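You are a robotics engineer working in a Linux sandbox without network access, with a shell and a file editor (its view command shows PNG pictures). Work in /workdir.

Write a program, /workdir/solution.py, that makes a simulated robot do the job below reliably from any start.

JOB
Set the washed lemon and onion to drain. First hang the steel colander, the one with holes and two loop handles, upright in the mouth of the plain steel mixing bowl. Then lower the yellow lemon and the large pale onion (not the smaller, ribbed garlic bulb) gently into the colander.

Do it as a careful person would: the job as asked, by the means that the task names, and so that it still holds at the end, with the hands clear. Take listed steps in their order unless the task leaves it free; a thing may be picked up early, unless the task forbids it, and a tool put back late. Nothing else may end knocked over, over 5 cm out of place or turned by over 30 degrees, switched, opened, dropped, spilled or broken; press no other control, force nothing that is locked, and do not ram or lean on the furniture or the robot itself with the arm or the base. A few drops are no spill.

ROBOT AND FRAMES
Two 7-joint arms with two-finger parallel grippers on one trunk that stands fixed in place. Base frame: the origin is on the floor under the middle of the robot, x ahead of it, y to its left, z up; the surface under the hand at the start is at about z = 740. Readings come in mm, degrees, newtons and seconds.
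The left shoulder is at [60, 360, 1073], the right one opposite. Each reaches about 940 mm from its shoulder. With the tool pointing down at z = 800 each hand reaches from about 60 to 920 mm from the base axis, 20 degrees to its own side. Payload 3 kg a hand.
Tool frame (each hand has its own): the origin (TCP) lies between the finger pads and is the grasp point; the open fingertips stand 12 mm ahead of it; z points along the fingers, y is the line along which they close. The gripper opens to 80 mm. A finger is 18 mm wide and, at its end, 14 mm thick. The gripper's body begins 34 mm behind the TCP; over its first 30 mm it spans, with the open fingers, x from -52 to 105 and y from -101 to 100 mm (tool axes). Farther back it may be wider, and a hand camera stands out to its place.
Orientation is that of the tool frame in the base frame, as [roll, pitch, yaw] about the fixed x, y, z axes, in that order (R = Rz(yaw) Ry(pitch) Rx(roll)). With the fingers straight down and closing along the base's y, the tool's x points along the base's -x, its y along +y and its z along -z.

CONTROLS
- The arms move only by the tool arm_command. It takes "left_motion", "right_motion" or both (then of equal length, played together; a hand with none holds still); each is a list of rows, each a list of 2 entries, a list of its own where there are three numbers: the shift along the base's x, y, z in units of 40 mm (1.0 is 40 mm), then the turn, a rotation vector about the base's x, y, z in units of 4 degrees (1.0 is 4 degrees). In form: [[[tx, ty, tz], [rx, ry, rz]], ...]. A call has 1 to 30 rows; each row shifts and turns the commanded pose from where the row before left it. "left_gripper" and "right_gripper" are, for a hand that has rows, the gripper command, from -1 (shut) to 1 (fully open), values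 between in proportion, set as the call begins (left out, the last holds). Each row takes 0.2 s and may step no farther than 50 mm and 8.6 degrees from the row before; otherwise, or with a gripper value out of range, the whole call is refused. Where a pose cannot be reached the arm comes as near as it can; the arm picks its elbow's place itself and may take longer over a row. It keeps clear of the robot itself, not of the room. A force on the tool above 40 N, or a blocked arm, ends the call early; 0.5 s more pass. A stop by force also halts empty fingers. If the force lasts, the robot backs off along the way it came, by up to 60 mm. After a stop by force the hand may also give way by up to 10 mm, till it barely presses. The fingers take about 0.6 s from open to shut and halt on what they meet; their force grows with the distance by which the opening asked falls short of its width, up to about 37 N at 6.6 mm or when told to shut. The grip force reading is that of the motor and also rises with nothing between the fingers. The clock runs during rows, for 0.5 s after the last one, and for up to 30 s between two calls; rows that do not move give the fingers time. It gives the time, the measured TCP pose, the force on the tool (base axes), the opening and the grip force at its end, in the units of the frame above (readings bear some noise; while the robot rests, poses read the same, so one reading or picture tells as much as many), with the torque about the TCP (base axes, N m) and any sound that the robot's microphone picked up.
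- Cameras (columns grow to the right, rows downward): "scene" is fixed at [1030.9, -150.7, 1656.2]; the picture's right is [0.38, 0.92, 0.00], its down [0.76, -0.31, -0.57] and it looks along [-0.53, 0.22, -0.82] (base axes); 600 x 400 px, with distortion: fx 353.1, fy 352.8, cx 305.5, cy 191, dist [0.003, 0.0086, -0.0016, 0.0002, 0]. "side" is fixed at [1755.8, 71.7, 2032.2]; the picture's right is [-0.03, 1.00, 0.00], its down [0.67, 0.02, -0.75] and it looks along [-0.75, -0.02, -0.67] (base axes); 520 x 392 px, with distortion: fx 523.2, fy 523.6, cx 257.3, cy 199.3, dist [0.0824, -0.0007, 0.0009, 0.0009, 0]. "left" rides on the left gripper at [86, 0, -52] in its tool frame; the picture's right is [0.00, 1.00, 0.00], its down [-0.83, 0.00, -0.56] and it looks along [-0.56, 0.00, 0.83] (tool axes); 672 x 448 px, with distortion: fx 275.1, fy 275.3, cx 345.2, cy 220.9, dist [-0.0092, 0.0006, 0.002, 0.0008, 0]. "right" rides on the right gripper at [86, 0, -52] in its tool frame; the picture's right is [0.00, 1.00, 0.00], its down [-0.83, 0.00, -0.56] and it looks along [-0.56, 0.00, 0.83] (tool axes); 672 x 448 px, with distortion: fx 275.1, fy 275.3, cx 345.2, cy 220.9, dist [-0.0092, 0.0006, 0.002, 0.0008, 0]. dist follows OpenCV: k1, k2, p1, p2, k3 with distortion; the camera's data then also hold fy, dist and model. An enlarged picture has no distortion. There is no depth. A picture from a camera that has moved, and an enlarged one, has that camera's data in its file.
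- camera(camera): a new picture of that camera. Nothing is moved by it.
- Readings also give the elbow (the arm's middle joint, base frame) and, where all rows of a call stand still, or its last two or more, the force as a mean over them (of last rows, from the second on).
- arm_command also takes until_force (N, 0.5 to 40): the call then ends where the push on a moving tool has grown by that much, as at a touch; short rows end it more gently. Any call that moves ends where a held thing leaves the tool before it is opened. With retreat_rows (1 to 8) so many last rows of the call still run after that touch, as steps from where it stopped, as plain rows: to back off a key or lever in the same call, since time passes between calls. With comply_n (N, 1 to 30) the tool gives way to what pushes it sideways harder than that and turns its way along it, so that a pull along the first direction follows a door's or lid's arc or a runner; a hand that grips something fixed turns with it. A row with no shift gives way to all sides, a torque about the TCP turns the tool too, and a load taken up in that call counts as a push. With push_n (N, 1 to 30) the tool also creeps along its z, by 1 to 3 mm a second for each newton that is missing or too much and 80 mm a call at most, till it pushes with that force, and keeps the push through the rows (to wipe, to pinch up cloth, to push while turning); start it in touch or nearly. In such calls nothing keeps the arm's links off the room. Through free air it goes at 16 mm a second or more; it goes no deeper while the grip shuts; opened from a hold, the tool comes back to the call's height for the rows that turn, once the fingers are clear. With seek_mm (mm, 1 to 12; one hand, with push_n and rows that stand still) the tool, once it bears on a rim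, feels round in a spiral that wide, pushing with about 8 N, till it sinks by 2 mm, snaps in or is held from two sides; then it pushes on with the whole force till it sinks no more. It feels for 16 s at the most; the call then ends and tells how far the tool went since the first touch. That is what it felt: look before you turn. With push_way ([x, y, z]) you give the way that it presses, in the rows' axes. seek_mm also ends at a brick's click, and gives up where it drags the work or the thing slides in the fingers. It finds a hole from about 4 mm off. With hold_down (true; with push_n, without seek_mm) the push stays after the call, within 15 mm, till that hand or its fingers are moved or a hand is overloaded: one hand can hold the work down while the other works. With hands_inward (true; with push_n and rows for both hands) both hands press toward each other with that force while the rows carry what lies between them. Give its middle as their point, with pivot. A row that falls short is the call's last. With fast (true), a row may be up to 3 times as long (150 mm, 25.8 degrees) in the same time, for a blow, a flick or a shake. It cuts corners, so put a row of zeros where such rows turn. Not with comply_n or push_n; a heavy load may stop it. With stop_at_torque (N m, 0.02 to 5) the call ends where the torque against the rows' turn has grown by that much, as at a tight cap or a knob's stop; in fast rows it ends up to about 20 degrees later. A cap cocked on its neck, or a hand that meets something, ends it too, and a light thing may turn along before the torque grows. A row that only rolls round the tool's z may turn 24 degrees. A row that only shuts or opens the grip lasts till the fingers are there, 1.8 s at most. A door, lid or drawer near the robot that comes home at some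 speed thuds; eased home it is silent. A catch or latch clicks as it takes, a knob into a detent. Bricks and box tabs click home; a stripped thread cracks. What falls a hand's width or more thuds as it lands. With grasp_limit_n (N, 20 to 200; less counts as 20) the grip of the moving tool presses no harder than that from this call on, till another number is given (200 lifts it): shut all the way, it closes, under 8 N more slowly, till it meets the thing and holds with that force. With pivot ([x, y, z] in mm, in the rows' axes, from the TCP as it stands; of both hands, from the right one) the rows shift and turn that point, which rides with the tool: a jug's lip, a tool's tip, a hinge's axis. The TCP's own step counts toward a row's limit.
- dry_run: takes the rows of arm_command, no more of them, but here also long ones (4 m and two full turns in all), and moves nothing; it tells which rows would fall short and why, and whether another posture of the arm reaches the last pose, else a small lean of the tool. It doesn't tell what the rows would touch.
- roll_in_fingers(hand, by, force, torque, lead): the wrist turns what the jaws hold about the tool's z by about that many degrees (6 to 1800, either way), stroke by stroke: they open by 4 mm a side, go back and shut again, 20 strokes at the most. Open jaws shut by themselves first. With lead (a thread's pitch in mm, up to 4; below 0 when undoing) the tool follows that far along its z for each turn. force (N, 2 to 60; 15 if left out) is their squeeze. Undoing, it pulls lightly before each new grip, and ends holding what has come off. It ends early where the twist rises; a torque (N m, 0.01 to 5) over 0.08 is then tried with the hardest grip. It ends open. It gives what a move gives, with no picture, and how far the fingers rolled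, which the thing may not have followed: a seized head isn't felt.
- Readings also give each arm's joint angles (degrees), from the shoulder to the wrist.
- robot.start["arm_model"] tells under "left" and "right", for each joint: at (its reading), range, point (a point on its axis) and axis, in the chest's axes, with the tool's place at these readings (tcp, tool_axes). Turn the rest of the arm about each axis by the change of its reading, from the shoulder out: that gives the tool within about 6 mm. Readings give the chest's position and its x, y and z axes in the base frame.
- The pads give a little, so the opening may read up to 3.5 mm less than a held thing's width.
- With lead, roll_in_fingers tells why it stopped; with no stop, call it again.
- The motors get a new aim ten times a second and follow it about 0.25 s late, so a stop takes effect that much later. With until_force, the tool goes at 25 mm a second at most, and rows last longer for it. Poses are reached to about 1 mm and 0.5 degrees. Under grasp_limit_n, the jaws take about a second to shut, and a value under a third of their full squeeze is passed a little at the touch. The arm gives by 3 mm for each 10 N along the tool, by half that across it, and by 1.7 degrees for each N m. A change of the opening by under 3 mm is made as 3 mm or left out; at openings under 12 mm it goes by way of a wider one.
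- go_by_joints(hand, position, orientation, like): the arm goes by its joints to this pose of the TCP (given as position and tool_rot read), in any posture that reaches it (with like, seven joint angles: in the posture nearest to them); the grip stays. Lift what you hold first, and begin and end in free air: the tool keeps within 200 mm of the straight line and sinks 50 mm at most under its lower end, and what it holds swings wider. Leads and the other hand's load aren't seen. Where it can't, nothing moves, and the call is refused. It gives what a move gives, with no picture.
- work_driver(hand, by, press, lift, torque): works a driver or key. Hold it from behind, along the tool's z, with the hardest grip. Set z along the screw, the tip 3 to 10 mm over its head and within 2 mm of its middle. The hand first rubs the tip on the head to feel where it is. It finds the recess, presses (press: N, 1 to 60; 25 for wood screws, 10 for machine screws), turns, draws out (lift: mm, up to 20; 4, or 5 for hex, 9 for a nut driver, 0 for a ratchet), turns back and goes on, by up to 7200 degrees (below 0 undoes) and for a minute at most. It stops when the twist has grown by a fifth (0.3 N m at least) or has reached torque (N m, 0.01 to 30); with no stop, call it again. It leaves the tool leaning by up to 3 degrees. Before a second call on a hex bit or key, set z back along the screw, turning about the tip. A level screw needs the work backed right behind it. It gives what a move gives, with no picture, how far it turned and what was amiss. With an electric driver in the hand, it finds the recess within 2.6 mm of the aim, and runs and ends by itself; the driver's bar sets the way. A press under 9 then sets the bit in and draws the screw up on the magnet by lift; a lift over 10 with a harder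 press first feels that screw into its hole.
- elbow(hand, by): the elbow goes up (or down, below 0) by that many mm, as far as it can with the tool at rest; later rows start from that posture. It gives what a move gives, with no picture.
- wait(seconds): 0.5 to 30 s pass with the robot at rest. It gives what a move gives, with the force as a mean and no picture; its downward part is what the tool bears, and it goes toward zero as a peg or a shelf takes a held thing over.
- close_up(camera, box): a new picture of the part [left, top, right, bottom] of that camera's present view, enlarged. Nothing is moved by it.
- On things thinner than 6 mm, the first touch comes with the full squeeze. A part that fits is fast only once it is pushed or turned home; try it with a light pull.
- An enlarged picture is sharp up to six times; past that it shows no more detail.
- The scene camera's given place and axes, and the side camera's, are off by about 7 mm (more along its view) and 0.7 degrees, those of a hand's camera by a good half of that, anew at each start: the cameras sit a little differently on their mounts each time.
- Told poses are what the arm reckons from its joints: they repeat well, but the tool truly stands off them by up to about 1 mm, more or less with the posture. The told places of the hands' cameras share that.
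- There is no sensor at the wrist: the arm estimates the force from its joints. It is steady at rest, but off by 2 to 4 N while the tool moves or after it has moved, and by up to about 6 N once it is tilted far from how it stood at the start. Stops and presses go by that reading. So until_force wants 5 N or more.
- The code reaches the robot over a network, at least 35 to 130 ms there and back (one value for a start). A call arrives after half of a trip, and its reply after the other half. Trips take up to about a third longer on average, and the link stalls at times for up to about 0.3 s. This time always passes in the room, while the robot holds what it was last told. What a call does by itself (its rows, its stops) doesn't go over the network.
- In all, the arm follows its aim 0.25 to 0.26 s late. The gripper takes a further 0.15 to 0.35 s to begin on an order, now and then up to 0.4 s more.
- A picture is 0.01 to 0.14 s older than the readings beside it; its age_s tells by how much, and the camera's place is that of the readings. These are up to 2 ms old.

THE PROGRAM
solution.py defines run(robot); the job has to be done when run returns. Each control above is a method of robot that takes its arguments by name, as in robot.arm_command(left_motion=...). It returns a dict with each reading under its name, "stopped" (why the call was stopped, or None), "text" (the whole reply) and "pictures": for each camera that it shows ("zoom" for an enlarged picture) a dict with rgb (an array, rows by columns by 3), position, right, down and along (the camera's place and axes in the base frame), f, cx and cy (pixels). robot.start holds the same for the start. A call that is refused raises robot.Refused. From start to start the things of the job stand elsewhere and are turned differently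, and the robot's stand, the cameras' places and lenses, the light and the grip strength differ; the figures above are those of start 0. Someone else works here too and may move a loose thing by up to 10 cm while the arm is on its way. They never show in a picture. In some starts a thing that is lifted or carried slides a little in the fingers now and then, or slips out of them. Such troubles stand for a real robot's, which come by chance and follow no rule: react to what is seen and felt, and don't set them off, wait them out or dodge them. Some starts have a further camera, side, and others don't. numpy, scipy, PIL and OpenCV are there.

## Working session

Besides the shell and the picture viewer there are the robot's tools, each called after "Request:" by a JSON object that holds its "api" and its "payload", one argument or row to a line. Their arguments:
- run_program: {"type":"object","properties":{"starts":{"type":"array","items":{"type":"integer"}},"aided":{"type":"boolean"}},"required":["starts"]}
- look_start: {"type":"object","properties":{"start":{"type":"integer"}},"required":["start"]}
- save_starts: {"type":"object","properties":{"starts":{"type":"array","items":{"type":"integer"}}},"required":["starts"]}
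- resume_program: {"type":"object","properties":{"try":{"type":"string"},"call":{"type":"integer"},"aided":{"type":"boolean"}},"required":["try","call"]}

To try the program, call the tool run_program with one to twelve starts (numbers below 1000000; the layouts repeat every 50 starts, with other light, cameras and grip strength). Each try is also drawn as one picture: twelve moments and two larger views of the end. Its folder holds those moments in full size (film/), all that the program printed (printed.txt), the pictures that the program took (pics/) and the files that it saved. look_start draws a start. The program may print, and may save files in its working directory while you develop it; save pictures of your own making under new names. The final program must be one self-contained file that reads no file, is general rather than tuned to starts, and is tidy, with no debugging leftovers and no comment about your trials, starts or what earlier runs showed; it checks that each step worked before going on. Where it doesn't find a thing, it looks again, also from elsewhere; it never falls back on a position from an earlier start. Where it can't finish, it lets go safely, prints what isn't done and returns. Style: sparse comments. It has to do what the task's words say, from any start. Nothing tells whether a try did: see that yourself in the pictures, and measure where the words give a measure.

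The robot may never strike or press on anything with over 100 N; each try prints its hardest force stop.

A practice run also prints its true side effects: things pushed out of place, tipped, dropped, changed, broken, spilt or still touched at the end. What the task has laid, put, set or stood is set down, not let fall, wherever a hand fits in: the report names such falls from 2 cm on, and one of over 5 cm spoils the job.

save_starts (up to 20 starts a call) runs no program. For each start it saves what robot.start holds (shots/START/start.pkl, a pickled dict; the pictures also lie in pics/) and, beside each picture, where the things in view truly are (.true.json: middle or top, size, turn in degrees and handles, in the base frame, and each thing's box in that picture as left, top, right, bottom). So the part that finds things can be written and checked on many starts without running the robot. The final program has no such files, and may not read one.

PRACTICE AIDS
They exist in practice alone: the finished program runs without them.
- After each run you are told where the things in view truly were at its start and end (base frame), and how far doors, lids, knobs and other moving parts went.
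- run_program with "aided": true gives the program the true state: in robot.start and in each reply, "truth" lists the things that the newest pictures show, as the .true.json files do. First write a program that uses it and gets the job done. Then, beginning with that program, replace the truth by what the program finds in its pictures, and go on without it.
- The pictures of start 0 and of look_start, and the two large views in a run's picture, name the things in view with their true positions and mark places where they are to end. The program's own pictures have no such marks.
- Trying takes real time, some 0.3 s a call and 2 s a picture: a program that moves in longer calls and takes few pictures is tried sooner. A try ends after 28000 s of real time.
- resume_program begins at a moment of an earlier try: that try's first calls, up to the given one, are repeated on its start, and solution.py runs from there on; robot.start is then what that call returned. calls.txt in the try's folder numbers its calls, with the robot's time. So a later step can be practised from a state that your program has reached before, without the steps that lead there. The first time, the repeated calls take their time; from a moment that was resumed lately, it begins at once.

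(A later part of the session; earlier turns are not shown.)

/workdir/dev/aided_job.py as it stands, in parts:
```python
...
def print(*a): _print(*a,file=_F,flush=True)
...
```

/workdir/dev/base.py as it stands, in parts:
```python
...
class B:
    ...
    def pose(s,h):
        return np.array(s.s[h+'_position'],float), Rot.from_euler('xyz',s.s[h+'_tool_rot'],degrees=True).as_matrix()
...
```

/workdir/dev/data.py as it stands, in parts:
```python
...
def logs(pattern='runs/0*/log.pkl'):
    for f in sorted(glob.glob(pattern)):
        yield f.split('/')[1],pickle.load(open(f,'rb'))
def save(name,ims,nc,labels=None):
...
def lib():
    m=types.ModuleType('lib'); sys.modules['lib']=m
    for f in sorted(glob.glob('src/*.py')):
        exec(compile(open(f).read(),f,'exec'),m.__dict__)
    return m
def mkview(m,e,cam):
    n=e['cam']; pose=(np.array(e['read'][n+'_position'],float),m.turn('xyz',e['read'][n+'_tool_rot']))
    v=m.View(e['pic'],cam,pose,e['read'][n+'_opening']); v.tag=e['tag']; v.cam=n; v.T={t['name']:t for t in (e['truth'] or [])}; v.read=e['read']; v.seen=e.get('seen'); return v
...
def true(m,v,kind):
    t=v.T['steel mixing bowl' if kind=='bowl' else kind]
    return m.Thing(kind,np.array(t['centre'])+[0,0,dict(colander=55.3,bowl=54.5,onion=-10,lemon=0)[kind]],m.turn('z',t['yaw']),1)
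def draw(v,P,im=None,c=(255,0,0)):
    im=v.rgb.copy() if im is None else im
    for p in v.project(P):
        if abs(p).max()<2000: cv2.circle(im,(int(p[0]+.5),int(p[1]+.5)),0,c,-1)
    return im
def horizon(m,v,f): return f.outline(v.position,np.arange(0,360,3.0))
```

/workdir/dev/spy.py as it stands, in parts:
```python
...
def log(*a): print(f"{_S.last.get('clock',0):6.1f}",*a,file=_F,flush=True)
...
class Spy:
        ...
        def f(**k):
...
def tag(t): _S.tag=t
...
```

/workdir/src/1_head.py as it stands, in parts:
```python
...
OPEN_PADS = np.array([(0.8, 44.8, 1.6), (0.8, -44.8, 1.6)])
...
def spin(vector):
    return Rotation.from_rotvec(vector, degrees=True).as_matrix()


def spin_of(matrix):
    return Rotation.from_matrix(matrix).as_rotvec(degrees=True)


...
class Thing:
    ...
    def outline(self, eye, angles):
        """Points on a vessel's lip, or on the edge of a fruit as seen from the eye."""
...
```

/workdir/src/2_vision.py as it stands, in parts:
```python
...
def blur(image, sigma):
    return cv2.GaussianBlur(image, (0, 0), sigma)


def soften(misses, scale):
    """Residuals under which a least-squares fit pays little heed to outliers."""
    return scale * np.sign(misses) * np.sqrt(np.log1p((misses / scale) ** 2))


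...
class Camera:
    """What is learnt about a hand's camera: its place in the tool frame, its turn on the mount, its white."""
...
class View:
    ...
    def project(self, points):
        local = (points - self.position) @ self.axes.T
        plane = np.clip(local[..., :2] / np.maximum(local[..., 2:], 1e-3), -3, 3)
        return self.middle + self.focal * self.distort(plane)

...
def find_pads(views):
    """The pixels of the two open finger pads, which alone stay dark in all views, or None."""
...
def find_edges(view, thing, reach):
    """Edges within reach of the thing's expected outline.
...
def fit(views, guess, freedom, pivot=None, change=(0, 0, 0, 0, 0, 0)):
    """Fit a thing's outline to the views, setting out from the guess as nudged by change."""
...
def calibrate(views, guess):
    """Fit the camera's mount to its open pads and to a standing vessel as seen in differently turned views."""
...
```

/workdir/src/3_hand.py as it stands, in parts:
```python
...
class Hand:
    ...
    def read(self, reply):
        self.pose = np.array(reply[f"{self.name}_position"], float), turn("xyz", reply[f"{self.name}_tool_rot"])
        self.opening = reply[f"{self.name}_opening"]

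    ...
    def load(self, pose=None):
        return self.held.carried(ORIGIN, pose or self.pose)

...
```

```bash
cd /workdir && cat > dev/t_pads.py <<'EOF'
import sys; sys.path.insert(0,'dev')
from data import *
m=lib()
ims=[];lab=[]
for name,L in logs(sys.argv[1]):
    for cam in('left','right'):
        c=m.Camera()
        E=[e for e in L if e['cam']==cam and e['tag'].startswith('ex_')][:3]
        V=[mkview(m,e,c) for e in E]
        p=m.find_pads(V)
        print(name,cam,None if p is None else p.ravel())
        if len(sys.argv)>2 and cam==sys.argv[2]:
            for v in V: ims.append(v.rgb)
            b=m.blur(np.max([each.rgb.max(2) for each in V],0),0.7); ims.append(b*2)
            for left,top in V[0].project(V[0].pose[0]+m.OPEN_PADS@V[0].pose[1].T).astype(int)-80:
                patch=b[top:top+160,left:left+160]; lo=cv2.boxFilter(patch,-1,(25,41)).min()
                dark=(patch<1.65*lo).astype(np.uint8)
                print(lo,cv2.connectedComponentsWithStats(cv2.morphologyEx(dark,cv2.MORPH_OPEN,np.ones((7,7))))[2])
                ims.append(np.hstack([cv2.resize(patch*3,None,fx=2,fy=2),cv2.resize(dark*255.,None,fx=2,fy=2)]))
if ims: save('a',ims,3)
EOF
python3 dev/t_pads.py runs/012_start3/log.pkl left; sed -n 119,126p runs/012_start8/calls.txt | cut -c1-400
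```

```text
012_start3 left None
43.558846 [[    0     0   160   160 23095]
 [   46    40    50    66  2505]]
47.568542 [[    0     0   160   160 21846]
 [    0    23     8     7    56]
 [   29    39    79   121  3698]]
012_start3 right [487.6 338.8 209.  338.7]
119 204.6 s camera
120 204.7 s camera
121 210.2 s arm_command
122 210.3 s camera
123 211.4 s arm_command
124 213.2 s arm_command
125 217.6 s arm_command
126 217.7 s dry_run
```

View /workdir/view/a.png

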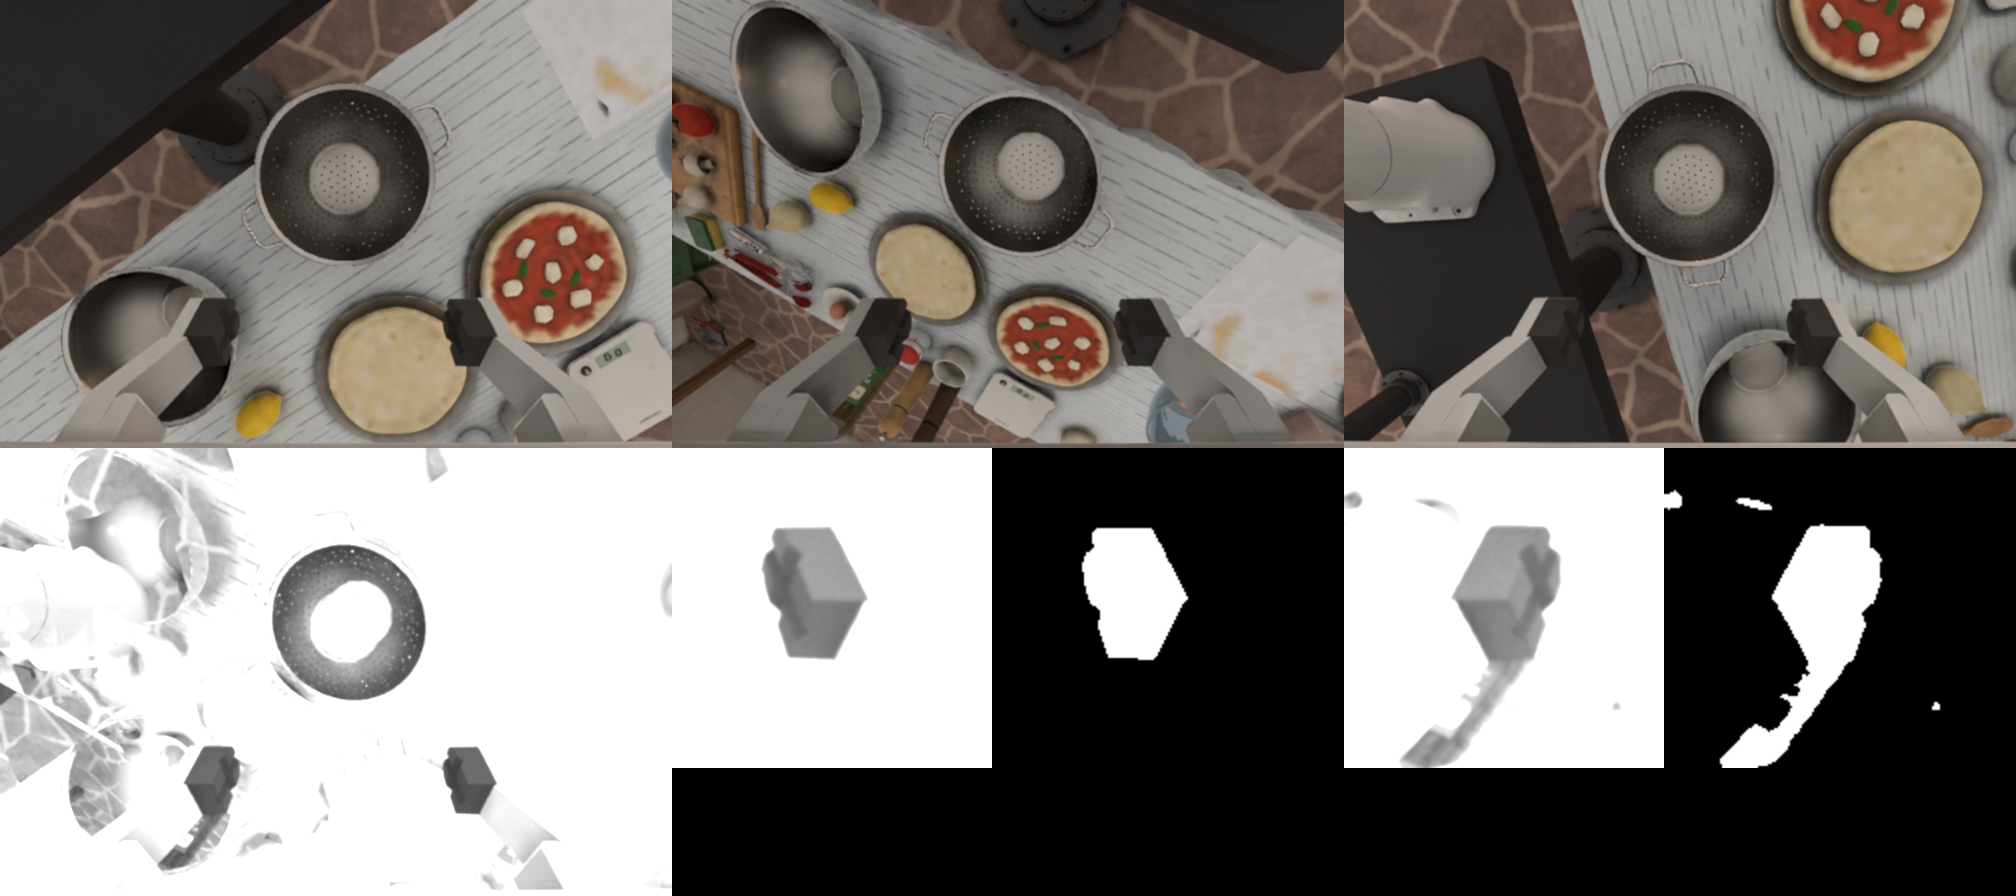

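```bash
cd /workdir && grep -A7 "review left" runs/012_start7/dev.txt | grep "fit\|review\|->" | cut -c1-150 | head -48; cat > dev/t_rev.py <<'EOF'
import sys; sys.path.insert(0,'dev')
from data import *
m=lib()
name,L=next(logs(sys.argv[1]))
idx=[int(a) for a in sys.argv[2:]]
save('a',[L[i]['pic']['rgb'] for i in idx],3,[f"{i} {L[i]['tag']} {L[i]['cam']}" for i in idx])
EOF
python3 dev/t_rev.py runs/012_start7/log.pkl 17 18 21 22 23 24; cp view/a.png view/b.png;  python3 dev/t_rev.py runs/012_start8/log.pkl 39 40 41 42 43; python3 - <<'EOF'
import pickle
L=pickle.load(open('/workdir/runs/012_start8/log.pkl','rb'))
for i in (39,41,42): print({k:v for k,v in L[i]['read'].items() if k.startswith('right') or k=='clock'})
EOF
grep "plans" runs/012_start8/dev.txt
```

```text
  79.6 review left [ 363.7 -154.7  995.6] 2.8 pic 17 load colander [ 460.7 -171.6 1002.3] s1.00 tilt2.8 yaw80 | err [3.7 1.4 1. ] yaw0 T3
  84.0     fit colander [ 458.2 -179.8 1002.2] s0.77 tilt3.4 yaw76 | err [ 1.2 -7.8  0.9] yaw-4 T3
  84.0     fit colander [ 458.2 -179.8 1002.3] s0.76 tilt3.4 yaw76 | err [ 1.2 -7.8  1. ] yaw-4 T3
  84.0     fit colander [ 458.2 -179.8 1002.2] s0.76 tilt3.4 yaw76 | err [ 1.2 -7.8  0.9] yaw-4 T3
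  84.0     fit bowl [ 458.5 -174.1  849.8] s0.60 tilt0.0 yaw0 | err [-3.5 -3.1  0.3] yaw0 T0
  84.0     fit bowl [ 458.4 -174.3  849.8] s0.61 tilt0.0 yaw0 | err [-3.6 -3.3  0.3] yaw0 T0
  84.0     fit bowl [ 458.3 -175.5  849.8] s0.60 tilt0.0 yaw-0 | err [-3.7 -4.5  0.3] yaw-0 T0
  84.0     fit bowl [ 563.1 -168.6  849.9] s0.12 tilt0.0 yaw0 | err [101.1   2.4   0.4] yaw0 T0
  86.8 review left [ 364.8 -153.   995.5] 2.8 pic 19 load colander [ 460.7 -172.  1003. ] s0.77 tilt2.6 yaw80 | err [ 0.7 -8.   0.7] yaw-4 T3
  86.8     fit colander [ 459.6 -173.4 1004.5] s0.84 tilt2.9 yaw79 | err [-0.4 -9.4  2.2] yaw-5 T3
  86.8     fit colander [ 459.6 -173.4 1004.4] s0.84 tilt2.9 yaw79 | err [-0.4 -9.4  2.1] yaw-5 T3
  86.8     fit colander [ 459.6 -173.3 1004.2] s0.84 tilt2.9 yaw79 | err [-0.4 -9.3  1.9] yaw-5 T3
  86.8     fit bowl [ 461.1 -170.5  849.8] s0.57 tilt0.0 yaw0 | err [-0.9  0.5  0.3] yaw0 T0
  86.8     fit bowl [ 461.1 -170.5  849.8] s0.57 tilt0.0 yaw0 | err [-0.9  0.5  0.3] yaw0 T0
  86.8     fit bowl [ 458.7 -176.1  849.8] s0.56 tilt0.0 yaw0 | err [-3.3 -5.1  0.3] yaw0 T0
  86.8     fit bowl [ 557.6 -164.5  849.9] s0.10 tilt0.0 yaw-0 | err [95.6  6.5  0.4] yaw-0 T0
  91.2 review left [ 364.8 -153.1  911.7] 2.8 pic 21 load colander [ 460.7 -172.1  919.2] s0.77 tilt2.6 yaw80 | err [ 0.7 -8.1  0.9] yaw-4 T3
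  91.2     fit colander [ 459.5 -173.2  920.9] s0.83 tilt2.8 yaw79 | err [-0.5 -9.2  1.6] yaw-5 T3
  91.2     fit colander [ 459.6 -173.3  920.8] s0.82 tilt2.7 yaw79 | err [-0.4 -9.3  1.5] yaw-5 T3
  91.2     fit colander [ 459.5 -173.3  921. ] s0.83 tilt2.7 yaw79 | err [-0.5 -9.3  1.7] yaw-5 T3
  91.2     fit bowl [ 455.9 -176.3  849.7] s0.63 tilt0.0 yaw0 | err [-6.1 -5.3  0.2] yaw0 T0
  91.2     fit bowl [ 455.9 -176.4  849.7] s0.62 tilt0.0 yaw0 | err [-6.1 -5.4  0.2] yaw0 T0
  91.2     fit bowl [ 462.8 -216.1  849.9] s0.17 tilt0.0 yaw-0 | err [  0.8 -45.1   0.4] yaw-0 T0
  91.2     fit bowl [ 442.1 -151.2  849.9] s0.19 tilt0.0 yaw0 | err [-19.9  19.8   0.4] yaw0 T0
  95.1 review left [ 358.8 -156.8  996. ] 2.8 pic 23 load colander [ 454.8 -175.2 1003.6] s0.77 tilt2.5 yaw80 | err [ 0.8 -8.2  0.3] yaw-4 T3
  96.0     fit colander [ 453.7 -176.8 1004.9] s0.84 tilt2.8 yaw79 | err [-0.3 -9.8  1.6] yaw-5 T3
  96.0     fit colander [ 453.6 -176.8 1004.9] s0.84 tilt2.7 yaw79 | err [-0.4 -9.8  1.6] yaw-5 T3
  96.0     fit colander [ 453.7 -176.7 1004.9] s0.84 tilt2.8 yaw79 | err [-0.3 -9.7  1.6] yaw-5 T3
  96.0     fit bowl [ 458.8 -173.4  849.5] s0.61 tilt0.0 yaw0 | err [-3.2 -2.4  0. ] yaw0 T0
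  96.0     fit bowl [ 458.7 -173.7  849.5] s0.60 tilt0.0 yaw0 | err [-3.3 -2.7  0. ] yaw0 T0
  96.0     fit bowl [ 561.2 -166.3  849.7] s0.09 tilt0.0 yaw0 | err [99.2  4.7  0.2] yaw0 T0
  96.0     fit bowl [ 475.5 -215.5  849.7] s0.07 tilt0.0 yaw0 | err [ 13.5 -44.5   0.2] yaw0 T0
  98.7 review left [ 361.3 -154.2  996.3] 2.8 pic 25 load colander [ 457.3 -172.6 1003.9] s0.77 tilt2.5 yaw80 | err [ 0.3 -8.6  0.6] yaw-4 T3
  99.6     fit colander [ 456.  -174.6 1005.1] s0.81 tilt2.9 yaw79 | err [-1.  -9.6  1.8] yaw-5 T3
  99.6     fit colander [ 456.1 -174.5 1005. ] s0.80 tilt2.9 yaw79 | err [-0.9 -9.5  1.7] yaw-5 T3
  99.6     fit colander [ 456.2 -174.2 1004.7] s0.76 tilt2.9 yaw79 | err [-0.8 -9.2  1.4] yaw-5 T3
  99.6     fit bowl [ 461.2 -170.6  849.5] s0.51 tilt0.0 yaw0 | err [-0.8  0.4 -0. ] yaw0 T0
  99.6     fit bowl [ 461.2 -170.5  849.5] s0.51 tilt0.0 yaw0 | err [-0.8  0.5 -0. ] yaw0 T0
  99.6     fit bowl [ 556.  -163.7  849.5] s0.10 tilt0.0 yaw0 | err [94.   7.3  0. ] yaw0 T0
  99.6     fit bowl [ 458.6 -175.1  849.4] s0.57 tilt0.0 yaw0 | err [-3.4 -4.1 -0.1] yaw0 T0
 103.9 review left [ 361.3 -154.   912.4] 2.8 pic 27 load colander [ 457.3 -172.4  920. ] s0.77 tilt2.5 yaw80 | err [ 0.3 -8.4  0.7] yaw-4 T3
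 103.9     fit colander [ 456.  -173.8  922. ] s0.87 tilt2.7 yaw79 | err [-1.  -9.8  2.7] yaw-5 T3
 103.9     fit colander [ 456.  -173.8  922. ] s0.87 tilt2.7 yaw79 | err [-1.  -9.8  2.7] yaw-5 T3
 103.9     fit colander [ 456.  -173.8  922. ] s0.87 tilt2.7 yaw79 | err [-1.  -9.8  2.7] yaw-5 T3
 103.9     fit bowl [ 455.5 -175.7  849.3] s0.58 tilt0.0 yaw0 | err [-6.5 -4.7 -0.2] yaw0 T0
 103.9     fit bowl [ 455.6 -176.   849.3] s0.56 tilt0.0 yaw0 | err [-6.4 -5.  -0.2] yaw0 T0
 103.9     fit bowl [ 465.7 -188.2  849.5] s0.13 tilt0.0 yaw0 | err [  3.7 -17.2   0. ] yaw0 T0
 103.9     fit bowl [ 553.3 -160.4  849.5] s0.16 tilt0.0 yaw0 | err [91.3 10.6  0. ] yaw0 T0
{'clock': 204.5, 'right_position': [535.1, -311.2, 860.3], 'right_tool_rot': [163.4, -16.7, 145.2], 'right_force': [-2.5, 1.9, -0.6], 'right_moment': [-0.27, -0.31, -0.06], 'right_opening': 71.8, 'right_finger_force': 27.9, 'right_joint angles': [47.1, 18.6, -46.2, 135.6, 52.5, 48.6, -2.5], 'right_elbow': [209.0, -287.0, 1353.9], "right joints allow a turn about the tool's z of": [130.0, -210.0], 'right_mean force': [-0.68, -0.86, 0.85]}
{'clock': 210.2, 'right_position': [535.5, -311.7, 812.4], 'right_tool_rot': [163.4, -16.7, 145.2], 'right_force': [-1.6, 2.5, -1.1], 'right_moment': [-0.24, -0.26, -0.04], 'right_opening': 71.8, 'right_finger_force': 28.0, 'right_joint angles': [42.5, 26.4, -40.5, 133.6, 61.0, 47.4, -9.4], 'right_elbow': [241.1, -267.0, 1328.2], "right joints allow a turn about the tool's z of": [130.0, -210.0], 'right_mean force': [-0.68, -0.86, 0.85]}
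{'clock': 222.3, 'right_position': [583.1, -329.4, 1105.8], 'right_tool_rot': [-179.8, -25.9, -163.4], 'right_force': [-2.4, 1.0, -0.4], 'right_moment': [-0.11, -0.2, -0.02], 'right_opening': 80.0, 'right_finger_force': 0.1, 'right_joint angles': [48.7, 15.8, -48.8, 96.6, 3.8, 97.7, -18.6], 'right_elbow': [198.1, -297.0, 1361.9], "right joints allow a turn about the tool's z of": [180.0, -190.0], 'right_mean force': [-1.88, 1.86, 0.87]}
  40.7 plans 30 0.0s [472.  149.9 840.2] yaw-90 lean[ -0. -12.] 36
  56.0 plans 14 0.0s [ 430.5 -325.   866.3] yaw-100 lean[-1.6 -9.4] 0
 103.7 plans 39 0.1s [ 924.2 -224.9  770.6] yaw0 lean[  0. -30.] 74
 121.4 plans 10 0.2s [ 547.7 -371.1  807.1] yaw58 lean[-15.3  -6.6] 3
 167.7 plans 353 0.8s [ 759.3 -286.2  772.5] yaw70 lean[-35.7  13. ] 80
 187.3 plans 10 0.4s [ 533.6 -313.6  814.8] yaw-37 lean[23.1  3.7] 3
```

View /workdir/view/b.png

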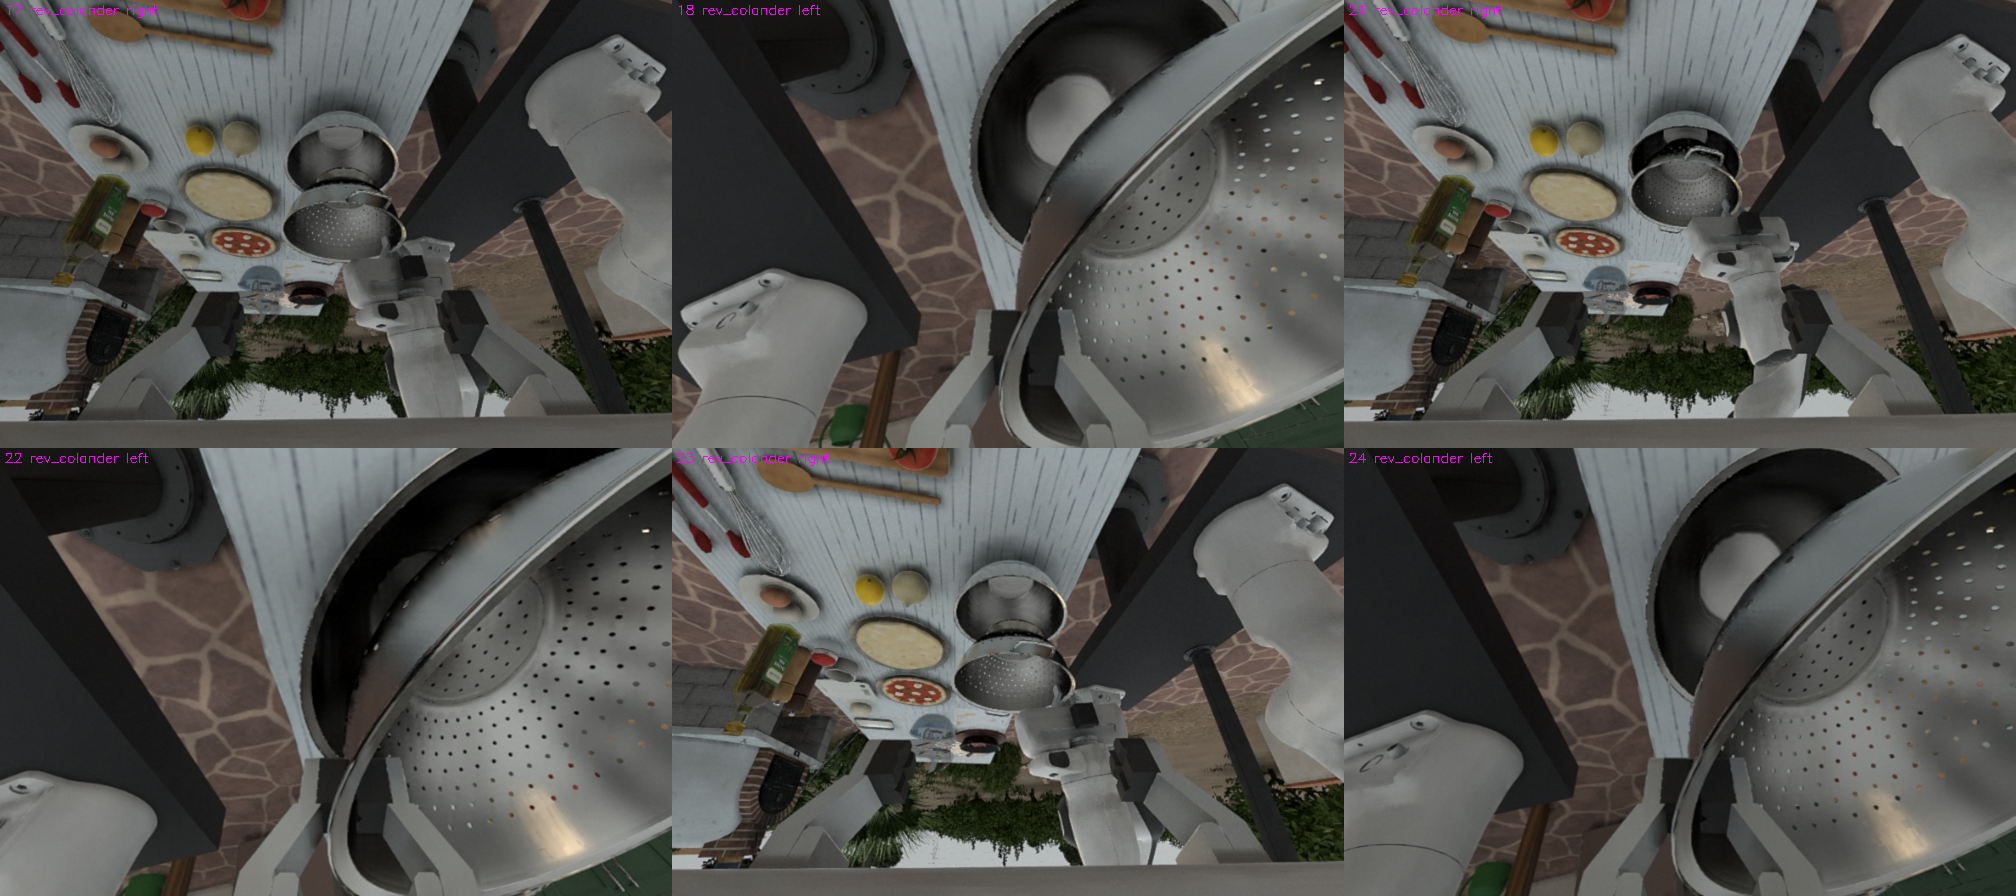

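View /workdir/view/a.png

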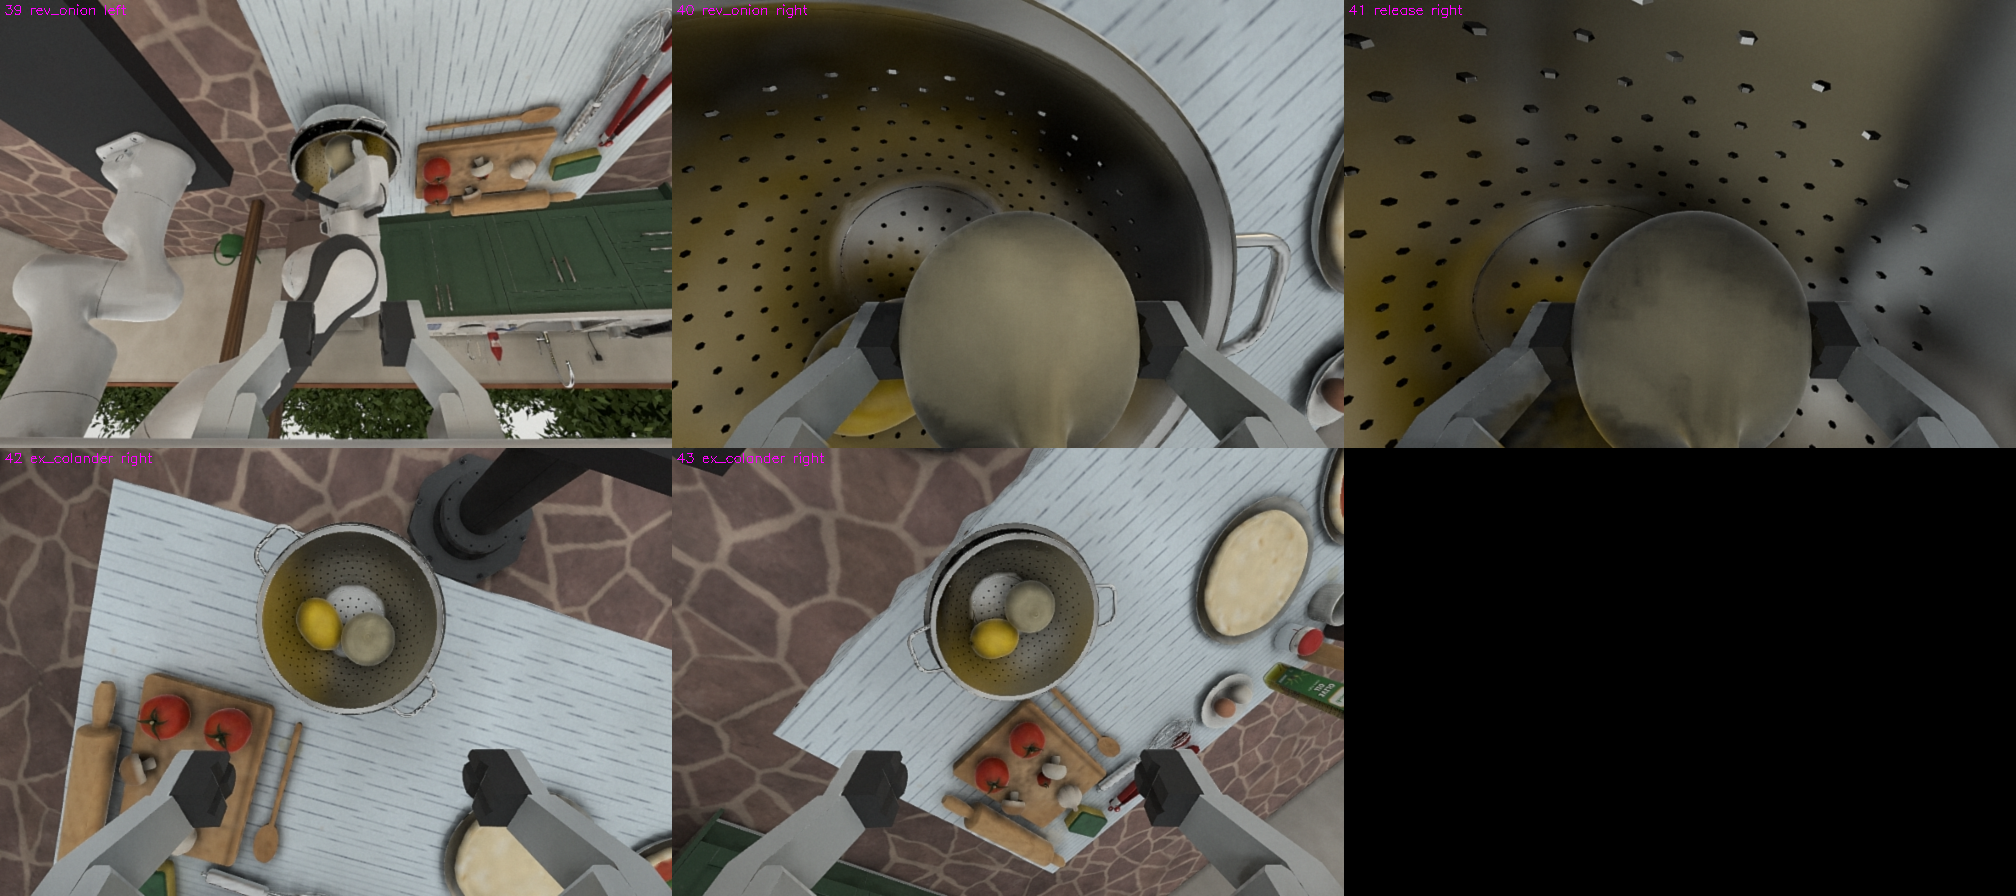

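```bash
cd /workdir && cat > dev/t_cal.py <<'EOF'
import sys; sys.path.insert(0,'dev')
from data import *
m=lib()
from scipy.optimize import least_squares
np.set_printoptions(precision=2,suppress=True,linewidth=220)
def prep(L):
    T={}
    for e in L:
        T.update({t['name']:t for t in e['truth'] or []}); e['truth']=list(T.values())
for name,L in logs(sys.argv[1]):
    prep(L)
    for cam,kind in(('right','bowl'),('left','colander')):
        c=m.Camera()
        A=[mkview(m,e,c) for e in L if e['cam']==cam]
        V=[v for v in A if v.tag=='ex_'+kind][:3]
        t=true(m,V[0],kind)
        pads=m.find_pads([v for v in A if v.read[cam+'_opening']>79][:5])
        if pads is None: print(name,cam,'no pads'); continue
        m.find_pads0=m.find_pads; m.find_pads=lambda v:pads
        m.calibrate(V,t); m.find_pads=m.find_pads0
        tw,mo=m.spin_of(c.twist),c.mount-m.CAMERA_MOUNT
        U=[(v,true(m,v,kind)) for v in A if v.tag in('survey','ex_'+kind,'app_'+kind) or (kind=='bowl' and v.tag=='rev_colander')]
        U=[(v,t) for v,t in U if abs(t.rise)<2 and v.pose[0][2]>950]
        per=[m.fit([v],t,m.STANDING) for v,t in U]
        print(name,cam,'tw',tw,'mo',mo,' '.join(f"{v.tag[:3]}{np.round((f.centre-t.centre)[:2],1)}" for (v,t),f in zip(U,per) if f.score>.5)[:190])
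        U=[(v,t,m.find_edges(v,f,4)) for (v,t),f in zip(U,per) if f.score>.6]
        def res(x):
            c.twist=m.spin(x[:3]); c.mount=m.CAMERA_MOUNT+x[3:6]
            return np.concatenate([m.soften(((v.project(t.outline(v.position,e[0])+[x[6],x[7],0])-e[1])*e[2]).sum(1),1.0) for v,t,e in U]+[x[6:8]*10])
        x=least_squares(res,np.r_[tw,mo,0,0]).x; res(x)
        v=V[0]; print('      truth-based tw',x[:3],'mo',x[3:6],'pad miss',(v.project(v.pose[0]+m.OPEN_PADS@v.pose[1].T)-pads).ravel())
EOF
python3 dev/t_cal.py 'runs/01[12]*/log.pkl'
```

```text
011_start2 right tw [ 0.18 -0.24  0.23] mo [-0.85  2.57 -4.51] sur[-0.4  0.8] ex_[-0.4  0.8] ex_[-0.5  0.3] ex_[-0.4  0.5] rev[-1.6  0. ] rev[-1.2 -2. ]
      truth-based tw [0.19 0.   0.29] mo [-1.24  3.89 -3.47] pad miss [-1.16  2.26 -4.01  1.57]
011_start2 left tw [ 0.07 -0.09 -0.07] mo [0.43 2.74 6.39] sur[-0.4 -0.3] ex_[-0.6 -0.3] ex_[-0.4 -0.1] ex_[-0.3 -0. ] ex_[-0.3 -0.1] app[-0.6  0.3] ex_[ 0.  -0.1] ex_[ 0.2 -0.2] app[0.  0.2]
      truth-based tw [ 0.12 -0.06 -0.08] mo [0.33 3.16 7.35] pad miss [ 0.1   2.5  -2.55  2.49]
012_start0 right tw [-0.03 -0.2   0.09] mo [ 1.67  0.7  -1.37] sur[-0.7  0.2] ex_[-0.2  0.2] ex_[-0.1  0.3] ex_[-0.1  0.4] rev[-0.2 -0.6] rev[ 0.8 -3. ]
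      truth-based tw [ 0.14 -0.11  0.02] mo [ 2.48  1.12 -0.43] pad miss [-0.3   2.81 -0.83  3.01]
012_start0 left tw [ 0.13 -0.69  0.24] mo [ 3.69 -5.26  0.44] sur[-1.2  0.1] ex_[-1.1  0.3] ex_[-0.6  0.1] ex_[-0.4 -0.1] app[-0.4  0.6] ex_[-0.4 -0.4] ex_[-1.3  0.5] app[-1.   0.7]
      truth-based tw [ 0.31 -0.49  0.07] mo [ 3.99 -4.14  1.98] pad miss [-0.11  3.48 -2.96  3.95]
012_start1 right tw [ 0.05 -0.45 -0.28] mo [-0.44  1.07 -0.35] sur[-0.  -0.1] ex_[ 0.2 -0.2] ex_[ 0.2 -0.1] ex_[ 0.1 -0.4] rev[ 0.3 -1.5] rev[ 0.3 -4.4]
      truth-based tw [ 0.32 -0.58 -0.16] mo [0.57 0.27 1.71] pad miss [2.72 6.04 0.06 5.81]
012_start1 left tw [ 0.38 -0.34 -0.45] mo [-6.86 -2.83  5.71] sur[ 0.1 -0.3] ex_[-0.2 -0.3] ex_[-0.3  0. ] ex_[-0.4 -0.5] app[-1.1  0.2]
      truth-based tw [ 0.36 -0.13 -0.72] mo [-6.78 -1.56  5.8 ] pad miss [-2.13  0.12 -2.35  0.98]
012_start10 right tw [-0.33  0.05  0.14] mo [ 2.32  1.37 -1.51] sur[-1.2 -0.3] ex_[-0.3 -0.3] ex_[ 0.2 -0.3] ex_[ 0.7 -0.3] rev[ 1.5 -2.4] rev[ 1.7 -4. ]
      truth-based tw [ 0.04 -0.14 -0.1 ] mo [ 3.38 -0.02  1.34] pad miss [5.51 6.73 1.33 8.3 ]
012_start10 left tw [ 0.17 -0.61  0.1 ] mo [ 6.25  3.34 -3.6 ] sur[-1.2 -0.5] ex_[-1.  -0.2] ex_[-1.1 -0.2] ex_[-0.8 -0.6] app[-1.   0.8] ex_[-1.2 -0. ] ex_[-0.9 -0. ] app[-0.7  1.3]
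      truth-based tw [ 0.24 -0.45 -0.2 ] mo [ 5.99  4.22 -2.92] pad miss [-0.14  0.43 -1.75  1.52]
012_start3 right tw [ 0.03  0.01 -0.11] mo [-4.21 -0.8   2.08] sur[0.6 0.4] ex_[0.3 0.6] ex_[0.4 0. ] ex_[ 0.5 -0. ]
      truth-based tw [ 0.05 -0.12  0.05] mo [-4.06 -1.49  2.36] pad miss [1.29 1.24 0.82 0.7 ]
012_start3 left tw [ 0.06 -0.4   0.17] mo [ 1.37  0.61 -4.38] sur[0.7 0.3] ex_[0.9 0.1] ex_[0.6 0.3] ex_[0.9 0.2] ex_[0.5 0.4] ex_[0.1 0.5] ex_[0.5 0.1] ex_[0.9 0.3] ex_[0.5 0.4] ex_[0.2 0.6] ex_[0.8 0.2] ex_[1.1 0.7] ex_[0.8 0.4] ex_[-0.1  0.4] ex_[0.
      truth-based tw [-0.13 -0.09  0.09] mo [ 0.32  2.17 -4.85] pad miss [-2.06 -1.93 -2.93 -2.09]
012_start4 right tw [-0.1  -0.46  0.2 ] mo [1.19 2.29 1.37] sur[0.4 0.2] ex_[0.2 0.1] ex_[0.3 0.2] ex_[ 0.3 -0.1] rev[ 0.  -2.2] rev[-0.1 -4.6] rev[ 0.1 -1.8] rev[ 0.2 -4.3]
      truth-based tw [ 0.25 -0.25  0.11] mo [2.58 3.38 4.06] pad miss [-0.22  8.01 -3.65  8.03]
012_start4 left tw [-0.13  0.4   0.32] mo [-2.52 -3.13  9.76] sur[-1.2 -1.5] ex_[-0.6 -1.3] ex_[-0.5 -0.8] ex_[-0.7 -0.4] app[-0.9  0.1]
      truth-based tw [ 0.36  0.53 -0.34] mo [ 0.05 -2.22 11.39] pad miss [-1.45  5.24  0.32  8.26]
012_start5 right tw [-0.12 -0.27  0.13] mo [-6.87  3.88  5.08] sur[0.5 0.3] ex_[-0.1  0.4] ex_[0.3 0.6] ex_[0.2 0.4] rev[-0.3 -0.4] rev[ 0.3 -3. ]
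      truth-based tw [-0.12 -0.32  0.15] mo [-7.15  3.28  6.22] pad miss [ 3.36  2.95 -0.52  3.06]
012_start5 left tw [ 0.28 -0.17 -0.  ] mo [-5.01 -0.68  2.75] sur[ 0.5 -0.3] ex_[-0.1 -0. ] ex_[ 0.4 -0.1] ex_[-0.  -0.2] app[-0.8  0.6] ex_[-0.1 -0.1] ex_[0.2 0.1] app[-0.1 -0.1]
      truth-based tw [ 0.22 -0.01 -0.14] mo [-5.19  0.26  2.54] pad miss [-1.71 -0.73 -1.65 -0.37]
012_start6 right tw [ 0.43 -0.05 -0.1 ] mo [-1.14 -0.05  4.53] sur[0.2 1.1] ex_[-0.4  0.4] ex_[-0.1  0.5] ex_[-0.6  0.8] rev[-0.4  2.1] rev[-0.4 -2.1]
      truth-based tw [ 0.15  0.   -0.27] mo [-2.62 -0.21  3.95] pad miss [ 2.03 -2.99  0.2  -2.28]
012_start6 left tw [ 0.4  -0.21  0.31] mo [-1.83  0.69  3.94] sur[-0.3  0. ] ex_[-0.1 -0.1] ex_[0.1 0.2] ex_[-0.2  0. ] app[-0.7  0.3]
      truth-based tw [ 0.49 -0.03  0.18] mo [-1.26  1.81  4.16] pad miss [-2.48  1.   -1.8   1.26]
012_start7 right tw [-0.01 -1.32  0.09] mo [ 3.07 -0.83 -9.88] sur[-0.  -1.1] ex_[ 0.  -0.7] ex_[-0.3 -1.4] ex_[-0.5 -2.2] rev[-4. -5.] rev[-4.3 -4.9] rev[-3.5 -7.4] rev[-4.1 -4.8] rev[-4.  -4.9] rev[-3.8 -6.9] rev[-4.  -4.6] rev[-4.2 -5.3] rev[-3.5 -7.
      truth-based tw [ 0.62  0.29 -0.56] mo [ 5.75  8.82 -7.44] pad miss [-15.63   6.77 -15.39   7.01]
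012_start7 left tw [ 0.22 -0.17 -0.02] mo [-2.33 -2.55  3.61] sur[-0.1  0.3] ex_[-0.1  0.3] ex_[-0.2  0.4] ex_[-0.3  0.3] app[-0.5  0.7] ex_[0.6 0.8] ex_[0.5 0.8] app[0.3 0.9] ex_[ 0.2 -0.4] ex_[-0.   0.3] app[-0.2  0.4] ex_[-0.1  0.4] ex_[-0.4  0.7] a
      truth-based tw [ 0.24  0.02 -0.23] mo [-2.18 -1.75  3.82] pad miss [-0.79  0.44 -1.04  1.03]
012_start8 right tw [ 0.09  0.18 -0.41] mo [-7.17 -0.65  3.77] sur[-0.6 -0. ] ex_[-0.3  0. ] ex_[-0.6 -0.1] ex_[-0.6 -0.1] rev[-0.1 -0.9] rev[ 0.5 -3.5]
      truth-based tw [ 0.15  0.22 -0.33] mo [-7.5  -0.43  5.11] pad miss [ 1.57  3.38 -2.71  2.83]
012_start8 left tw [ 0.31  0.18 -0.16] mo [ 5.55 -0.11 -6.21] sur[0.2 0.1] ex_[-0. -0.] ex_[ 0.1 -0. ] ex_[-0.  -0.2] app[-0.1  0.2]
      truth-based tw [ 0.4   0.27 -0.39] mo [ 5.82  0.2  -5.26] pad miss [ 0.82  1.88 -0.53  2.67]
012_start9 right tw [ 0.37 -0.43  0.05] mo [ 1.67 -3.21  0.27] sur[-0.7  0.7] ex_[0.5 0.4] ex_[-0.   0.2] ex_[-0.1  0.1] rev[ 0.1 -0.4] rev[ 0.4 -2.9]
      truth-based tw [ 0.56 -0.35 -0.13] mo [ 2.25 -2.98  2.69] pad miss [ 2.43  6.24 -1.88  6.97]
012_start9 left tw [ 0.55 -0.28 -0.09] mo [-0.57 -2.12  0.79] sur[0.4 0.5] ex_[0.2 0.5] ex_[-0.1  0.6] ex_[-0.3  0.4] app[-1.7  0.6]
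      truth-based tw [ 0.38  0.15 -0.47] mo [-1.05  0.18 -0.37] pad miss [-4.35 -3.49 -2.76 -2.58]
```

```bash
cd /workdir && cat > dev/t_cal2.py <<'EOF'
import sys; sys.path.insert(0,'dev')
from data import *
m=lib()
np.set_printoptions(precision=2,suppress=True,linewidth=220)
for name,L in logs('runs/01[12]*/log.pkl'):
    d=[];a=[]
    for i,e in enumerate(L):
        v=mkview(m,e,m.Camera())
        d.append(np.linalg.norm(v.position-e['pic']['position'])); 
        R=v.told_axes@v.pose[1]
        if i==0: R0=R
        a.append(np.degrees(np.linalg.norm(R-R0))/1.41)
    print(name,np.round(np.sort(d)[-5:],1),np.argsort(d)[-5:],np.round(np.sort(a)[-5:],2),np.argsort(a)[-5:],L[4]['pic'].keys() if 'start7' in name else '')
name,L=next(logs('runs/012_start7/log.pkl'))
c=m.Camera(); ims=[]
for i in (4,5,6):
    e=L[i]; v=mkview(m,e,c); print(e['read']['right_position'],e['read']['right_tool_rot'],e['read']['right_joint angles'],e['pic']['position'],e['pic'].get('age_s'),e['pic']['cx'],e['pic']['cy'],e['pic']['f'],e['pic']['dist'])
    t=true(m,v,'bowl'); f=m.fit([v],t,m.ROUGH); print(f.centre-t.centre,f.score, (f.centre-t.centre)@v.pose[1])
    ims.append(draw(v,horizon(m,v,f)))
print(m.find_pads([mkview(m,L[i],c) for i in (4,5,6)]), v.project(v.pose[0]+m.OPEN_PADS@v.pose[1].T))
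save('a',ims,3)
EOF
python3 dev/t_cal2.py; grep -A5 "approach right" runs/012_start7/dev.txt | cut -c1-150
```

```text
011_start2 [1.7 1.7 1.7 1.8 1.8] [15 48 46 19 23] [0.13 0.14 0.16 0.17 0.2 ] [24 37 35 22  6] 
012_start0 [1.7 1.8 1.8 1.9 2.3] [45  1 43 10  8] [0.15 0.15 0.16 0.17 0.19] [20 18 31 10 38] 
012_start1 [1.3 1.6 1.6 1.7 1.8] [17  7  2  1  8] [0.12 0.13 0.13 0.13 0.14] [47 28  6 32 26] 
012_start10 [1.6 1.7 1.7 2.  2. ] [ 1 40 12  8 13] [0.2  0.2  0.21 0.25 0.26] [19  4 17 33  6] 
012_start3 [2.  2.  2.1 2.5 2.5] [44 29 35  9 53] [0.15 0.15 0.15 0.16 0.17] [16  6 42 47 45] 
012_start4 [2.  2.1 2.2 2.3 2.4] [41 21 43 10 29] [0.13 0.13 0.14 0.14 0.15] [ 8 35 13  4 41] 
012_start5 [1.8 1.8 1.8 1.9 1.9] [42 13 14 10  9] [0.14 0.14 0.14 0.15 0.17] [10 33  4  9 40] 
012_start6 [2.  2.  2.  2.  2.1] [12 39  9 37 10] [0.13 0.13 0.15 0.15 0.19] [ 6 10 26 36 40] 
012_start7 [2.3 2.3 2.4 2.4 3. ] [24  1 54  8 13] [0.12 0.12 0.13 0.13 0.15] [56 37 53 46 36] dict_keys(['position', 'right', 'down', 'along', 'f', 'cx', 'cy', 'fy', 'dist', 'model', 'age_s', 'rgb'])
012_start8 [2.3 2.3 2.3 2.7 2.7] [14  9 17 16 25] [0.11 0.13 0.15 0.15 0.15] [ 9 18 20 37 33] 
012_start9 [1.8 1.8 1.8 2.  2.1] [12  7 25 20 45] [0.14 0.15 0.15 0.16 0.18] [34 26  9 13  6] 
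[505.0, -147.1, 1086.2] [179.8, -26.1, -140.7] [20.5, 6.3, 7.5, 105.9, -5.5, 93.6, -10.2] [ 462.7 -181.8 1169.8] 0.03 345.2 220.9 275.1 [-0.01  0.    0.    0.    0.  ]
[ 3.69 -7.33 -7.68] 1.0 [-1.77 -8.04  7.65]
[423.5, -239.8, 1106.8] [164.6, -10.0, 163.9] [13.2, -30.0, -2.7, 143.7, 18.1, 69.0, 21.5] [ 347.  -231.4 1170.4] 0.053 345.2 220.9 275.1 [-0.01  0.    0.    0.    0.  ]
[ -0.71  -6.37 -10.6 ] 1.0 [-2.91 -8.81  8.21]
[447.6, -127.5, 1087.6] [-179.9, -26.3, -70.8] [31.1, -12.1, 8.9, 129.9, -23.8, 73.2, -60.4] [ 466.  -178.7 1171.6] 0.044 345.2 220.9 275.1 [-0.01  0.    0.    0.    0.  ]
[ 7.08 -0.99 -7.39] 1.0 [-0.35 -6.35  8.08]
[[460.52 320.34]
 [219.54 322.11]] [[478.55 341.21]
 [211.85 341.15]]
 292.3 approach right lemon [ 762.2 -119.7  769.8] yaw70 lean[-11.3   4.1] pic 76
 298.2     fit lemon [ 762.4 -121.2  767.9] s0.93 tilt0.1 yaw75 | err [-0.6 -5.2 -0.1] yaw-1 T0
 301.7     fit lemon [ 762.2 -121.2  767.6] s0.80 tilt0.2 yaw76 | err [-0.8 -5.2 -0.4] yaw0 T0
 305.0     fit lemon [ 764.6 -118.   767.5] s0.84 tilt0.1 yaw68 | err [ 1.6 -2.  -0.5] yaw-8 T0
 305.0   -> [-0.  -0.   1.8]
 307.6 take True 54.2 call 237
--
 353.5 approach right onion [ 675.3 -144.4  772.6] yaw-40 lean[24.4 29.1] pic 88
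 357.7     fit onion [ 674.2 -143.8  769. ] s1.00 tilt0.0 yaw-0 | err [ 0.2 -1.8  0. ] yaw-1 T0
 361.2     fit onion [ 673.7 -143.3  768.9] s1.00 tilt0.0 yaw-0 | err [-0.3 -1.3 -0.1] yaw-1 T0
 364.3     fit onion [ 673.5 -142.8  768.7] s0.95 tilt0.0 yaw0 | err [-0.5 -0.8 -0.3] yaw-1 T0
 364.3   -> [ 0.  -0.   4.5]
 366.4 take True 73.0 call 272
```

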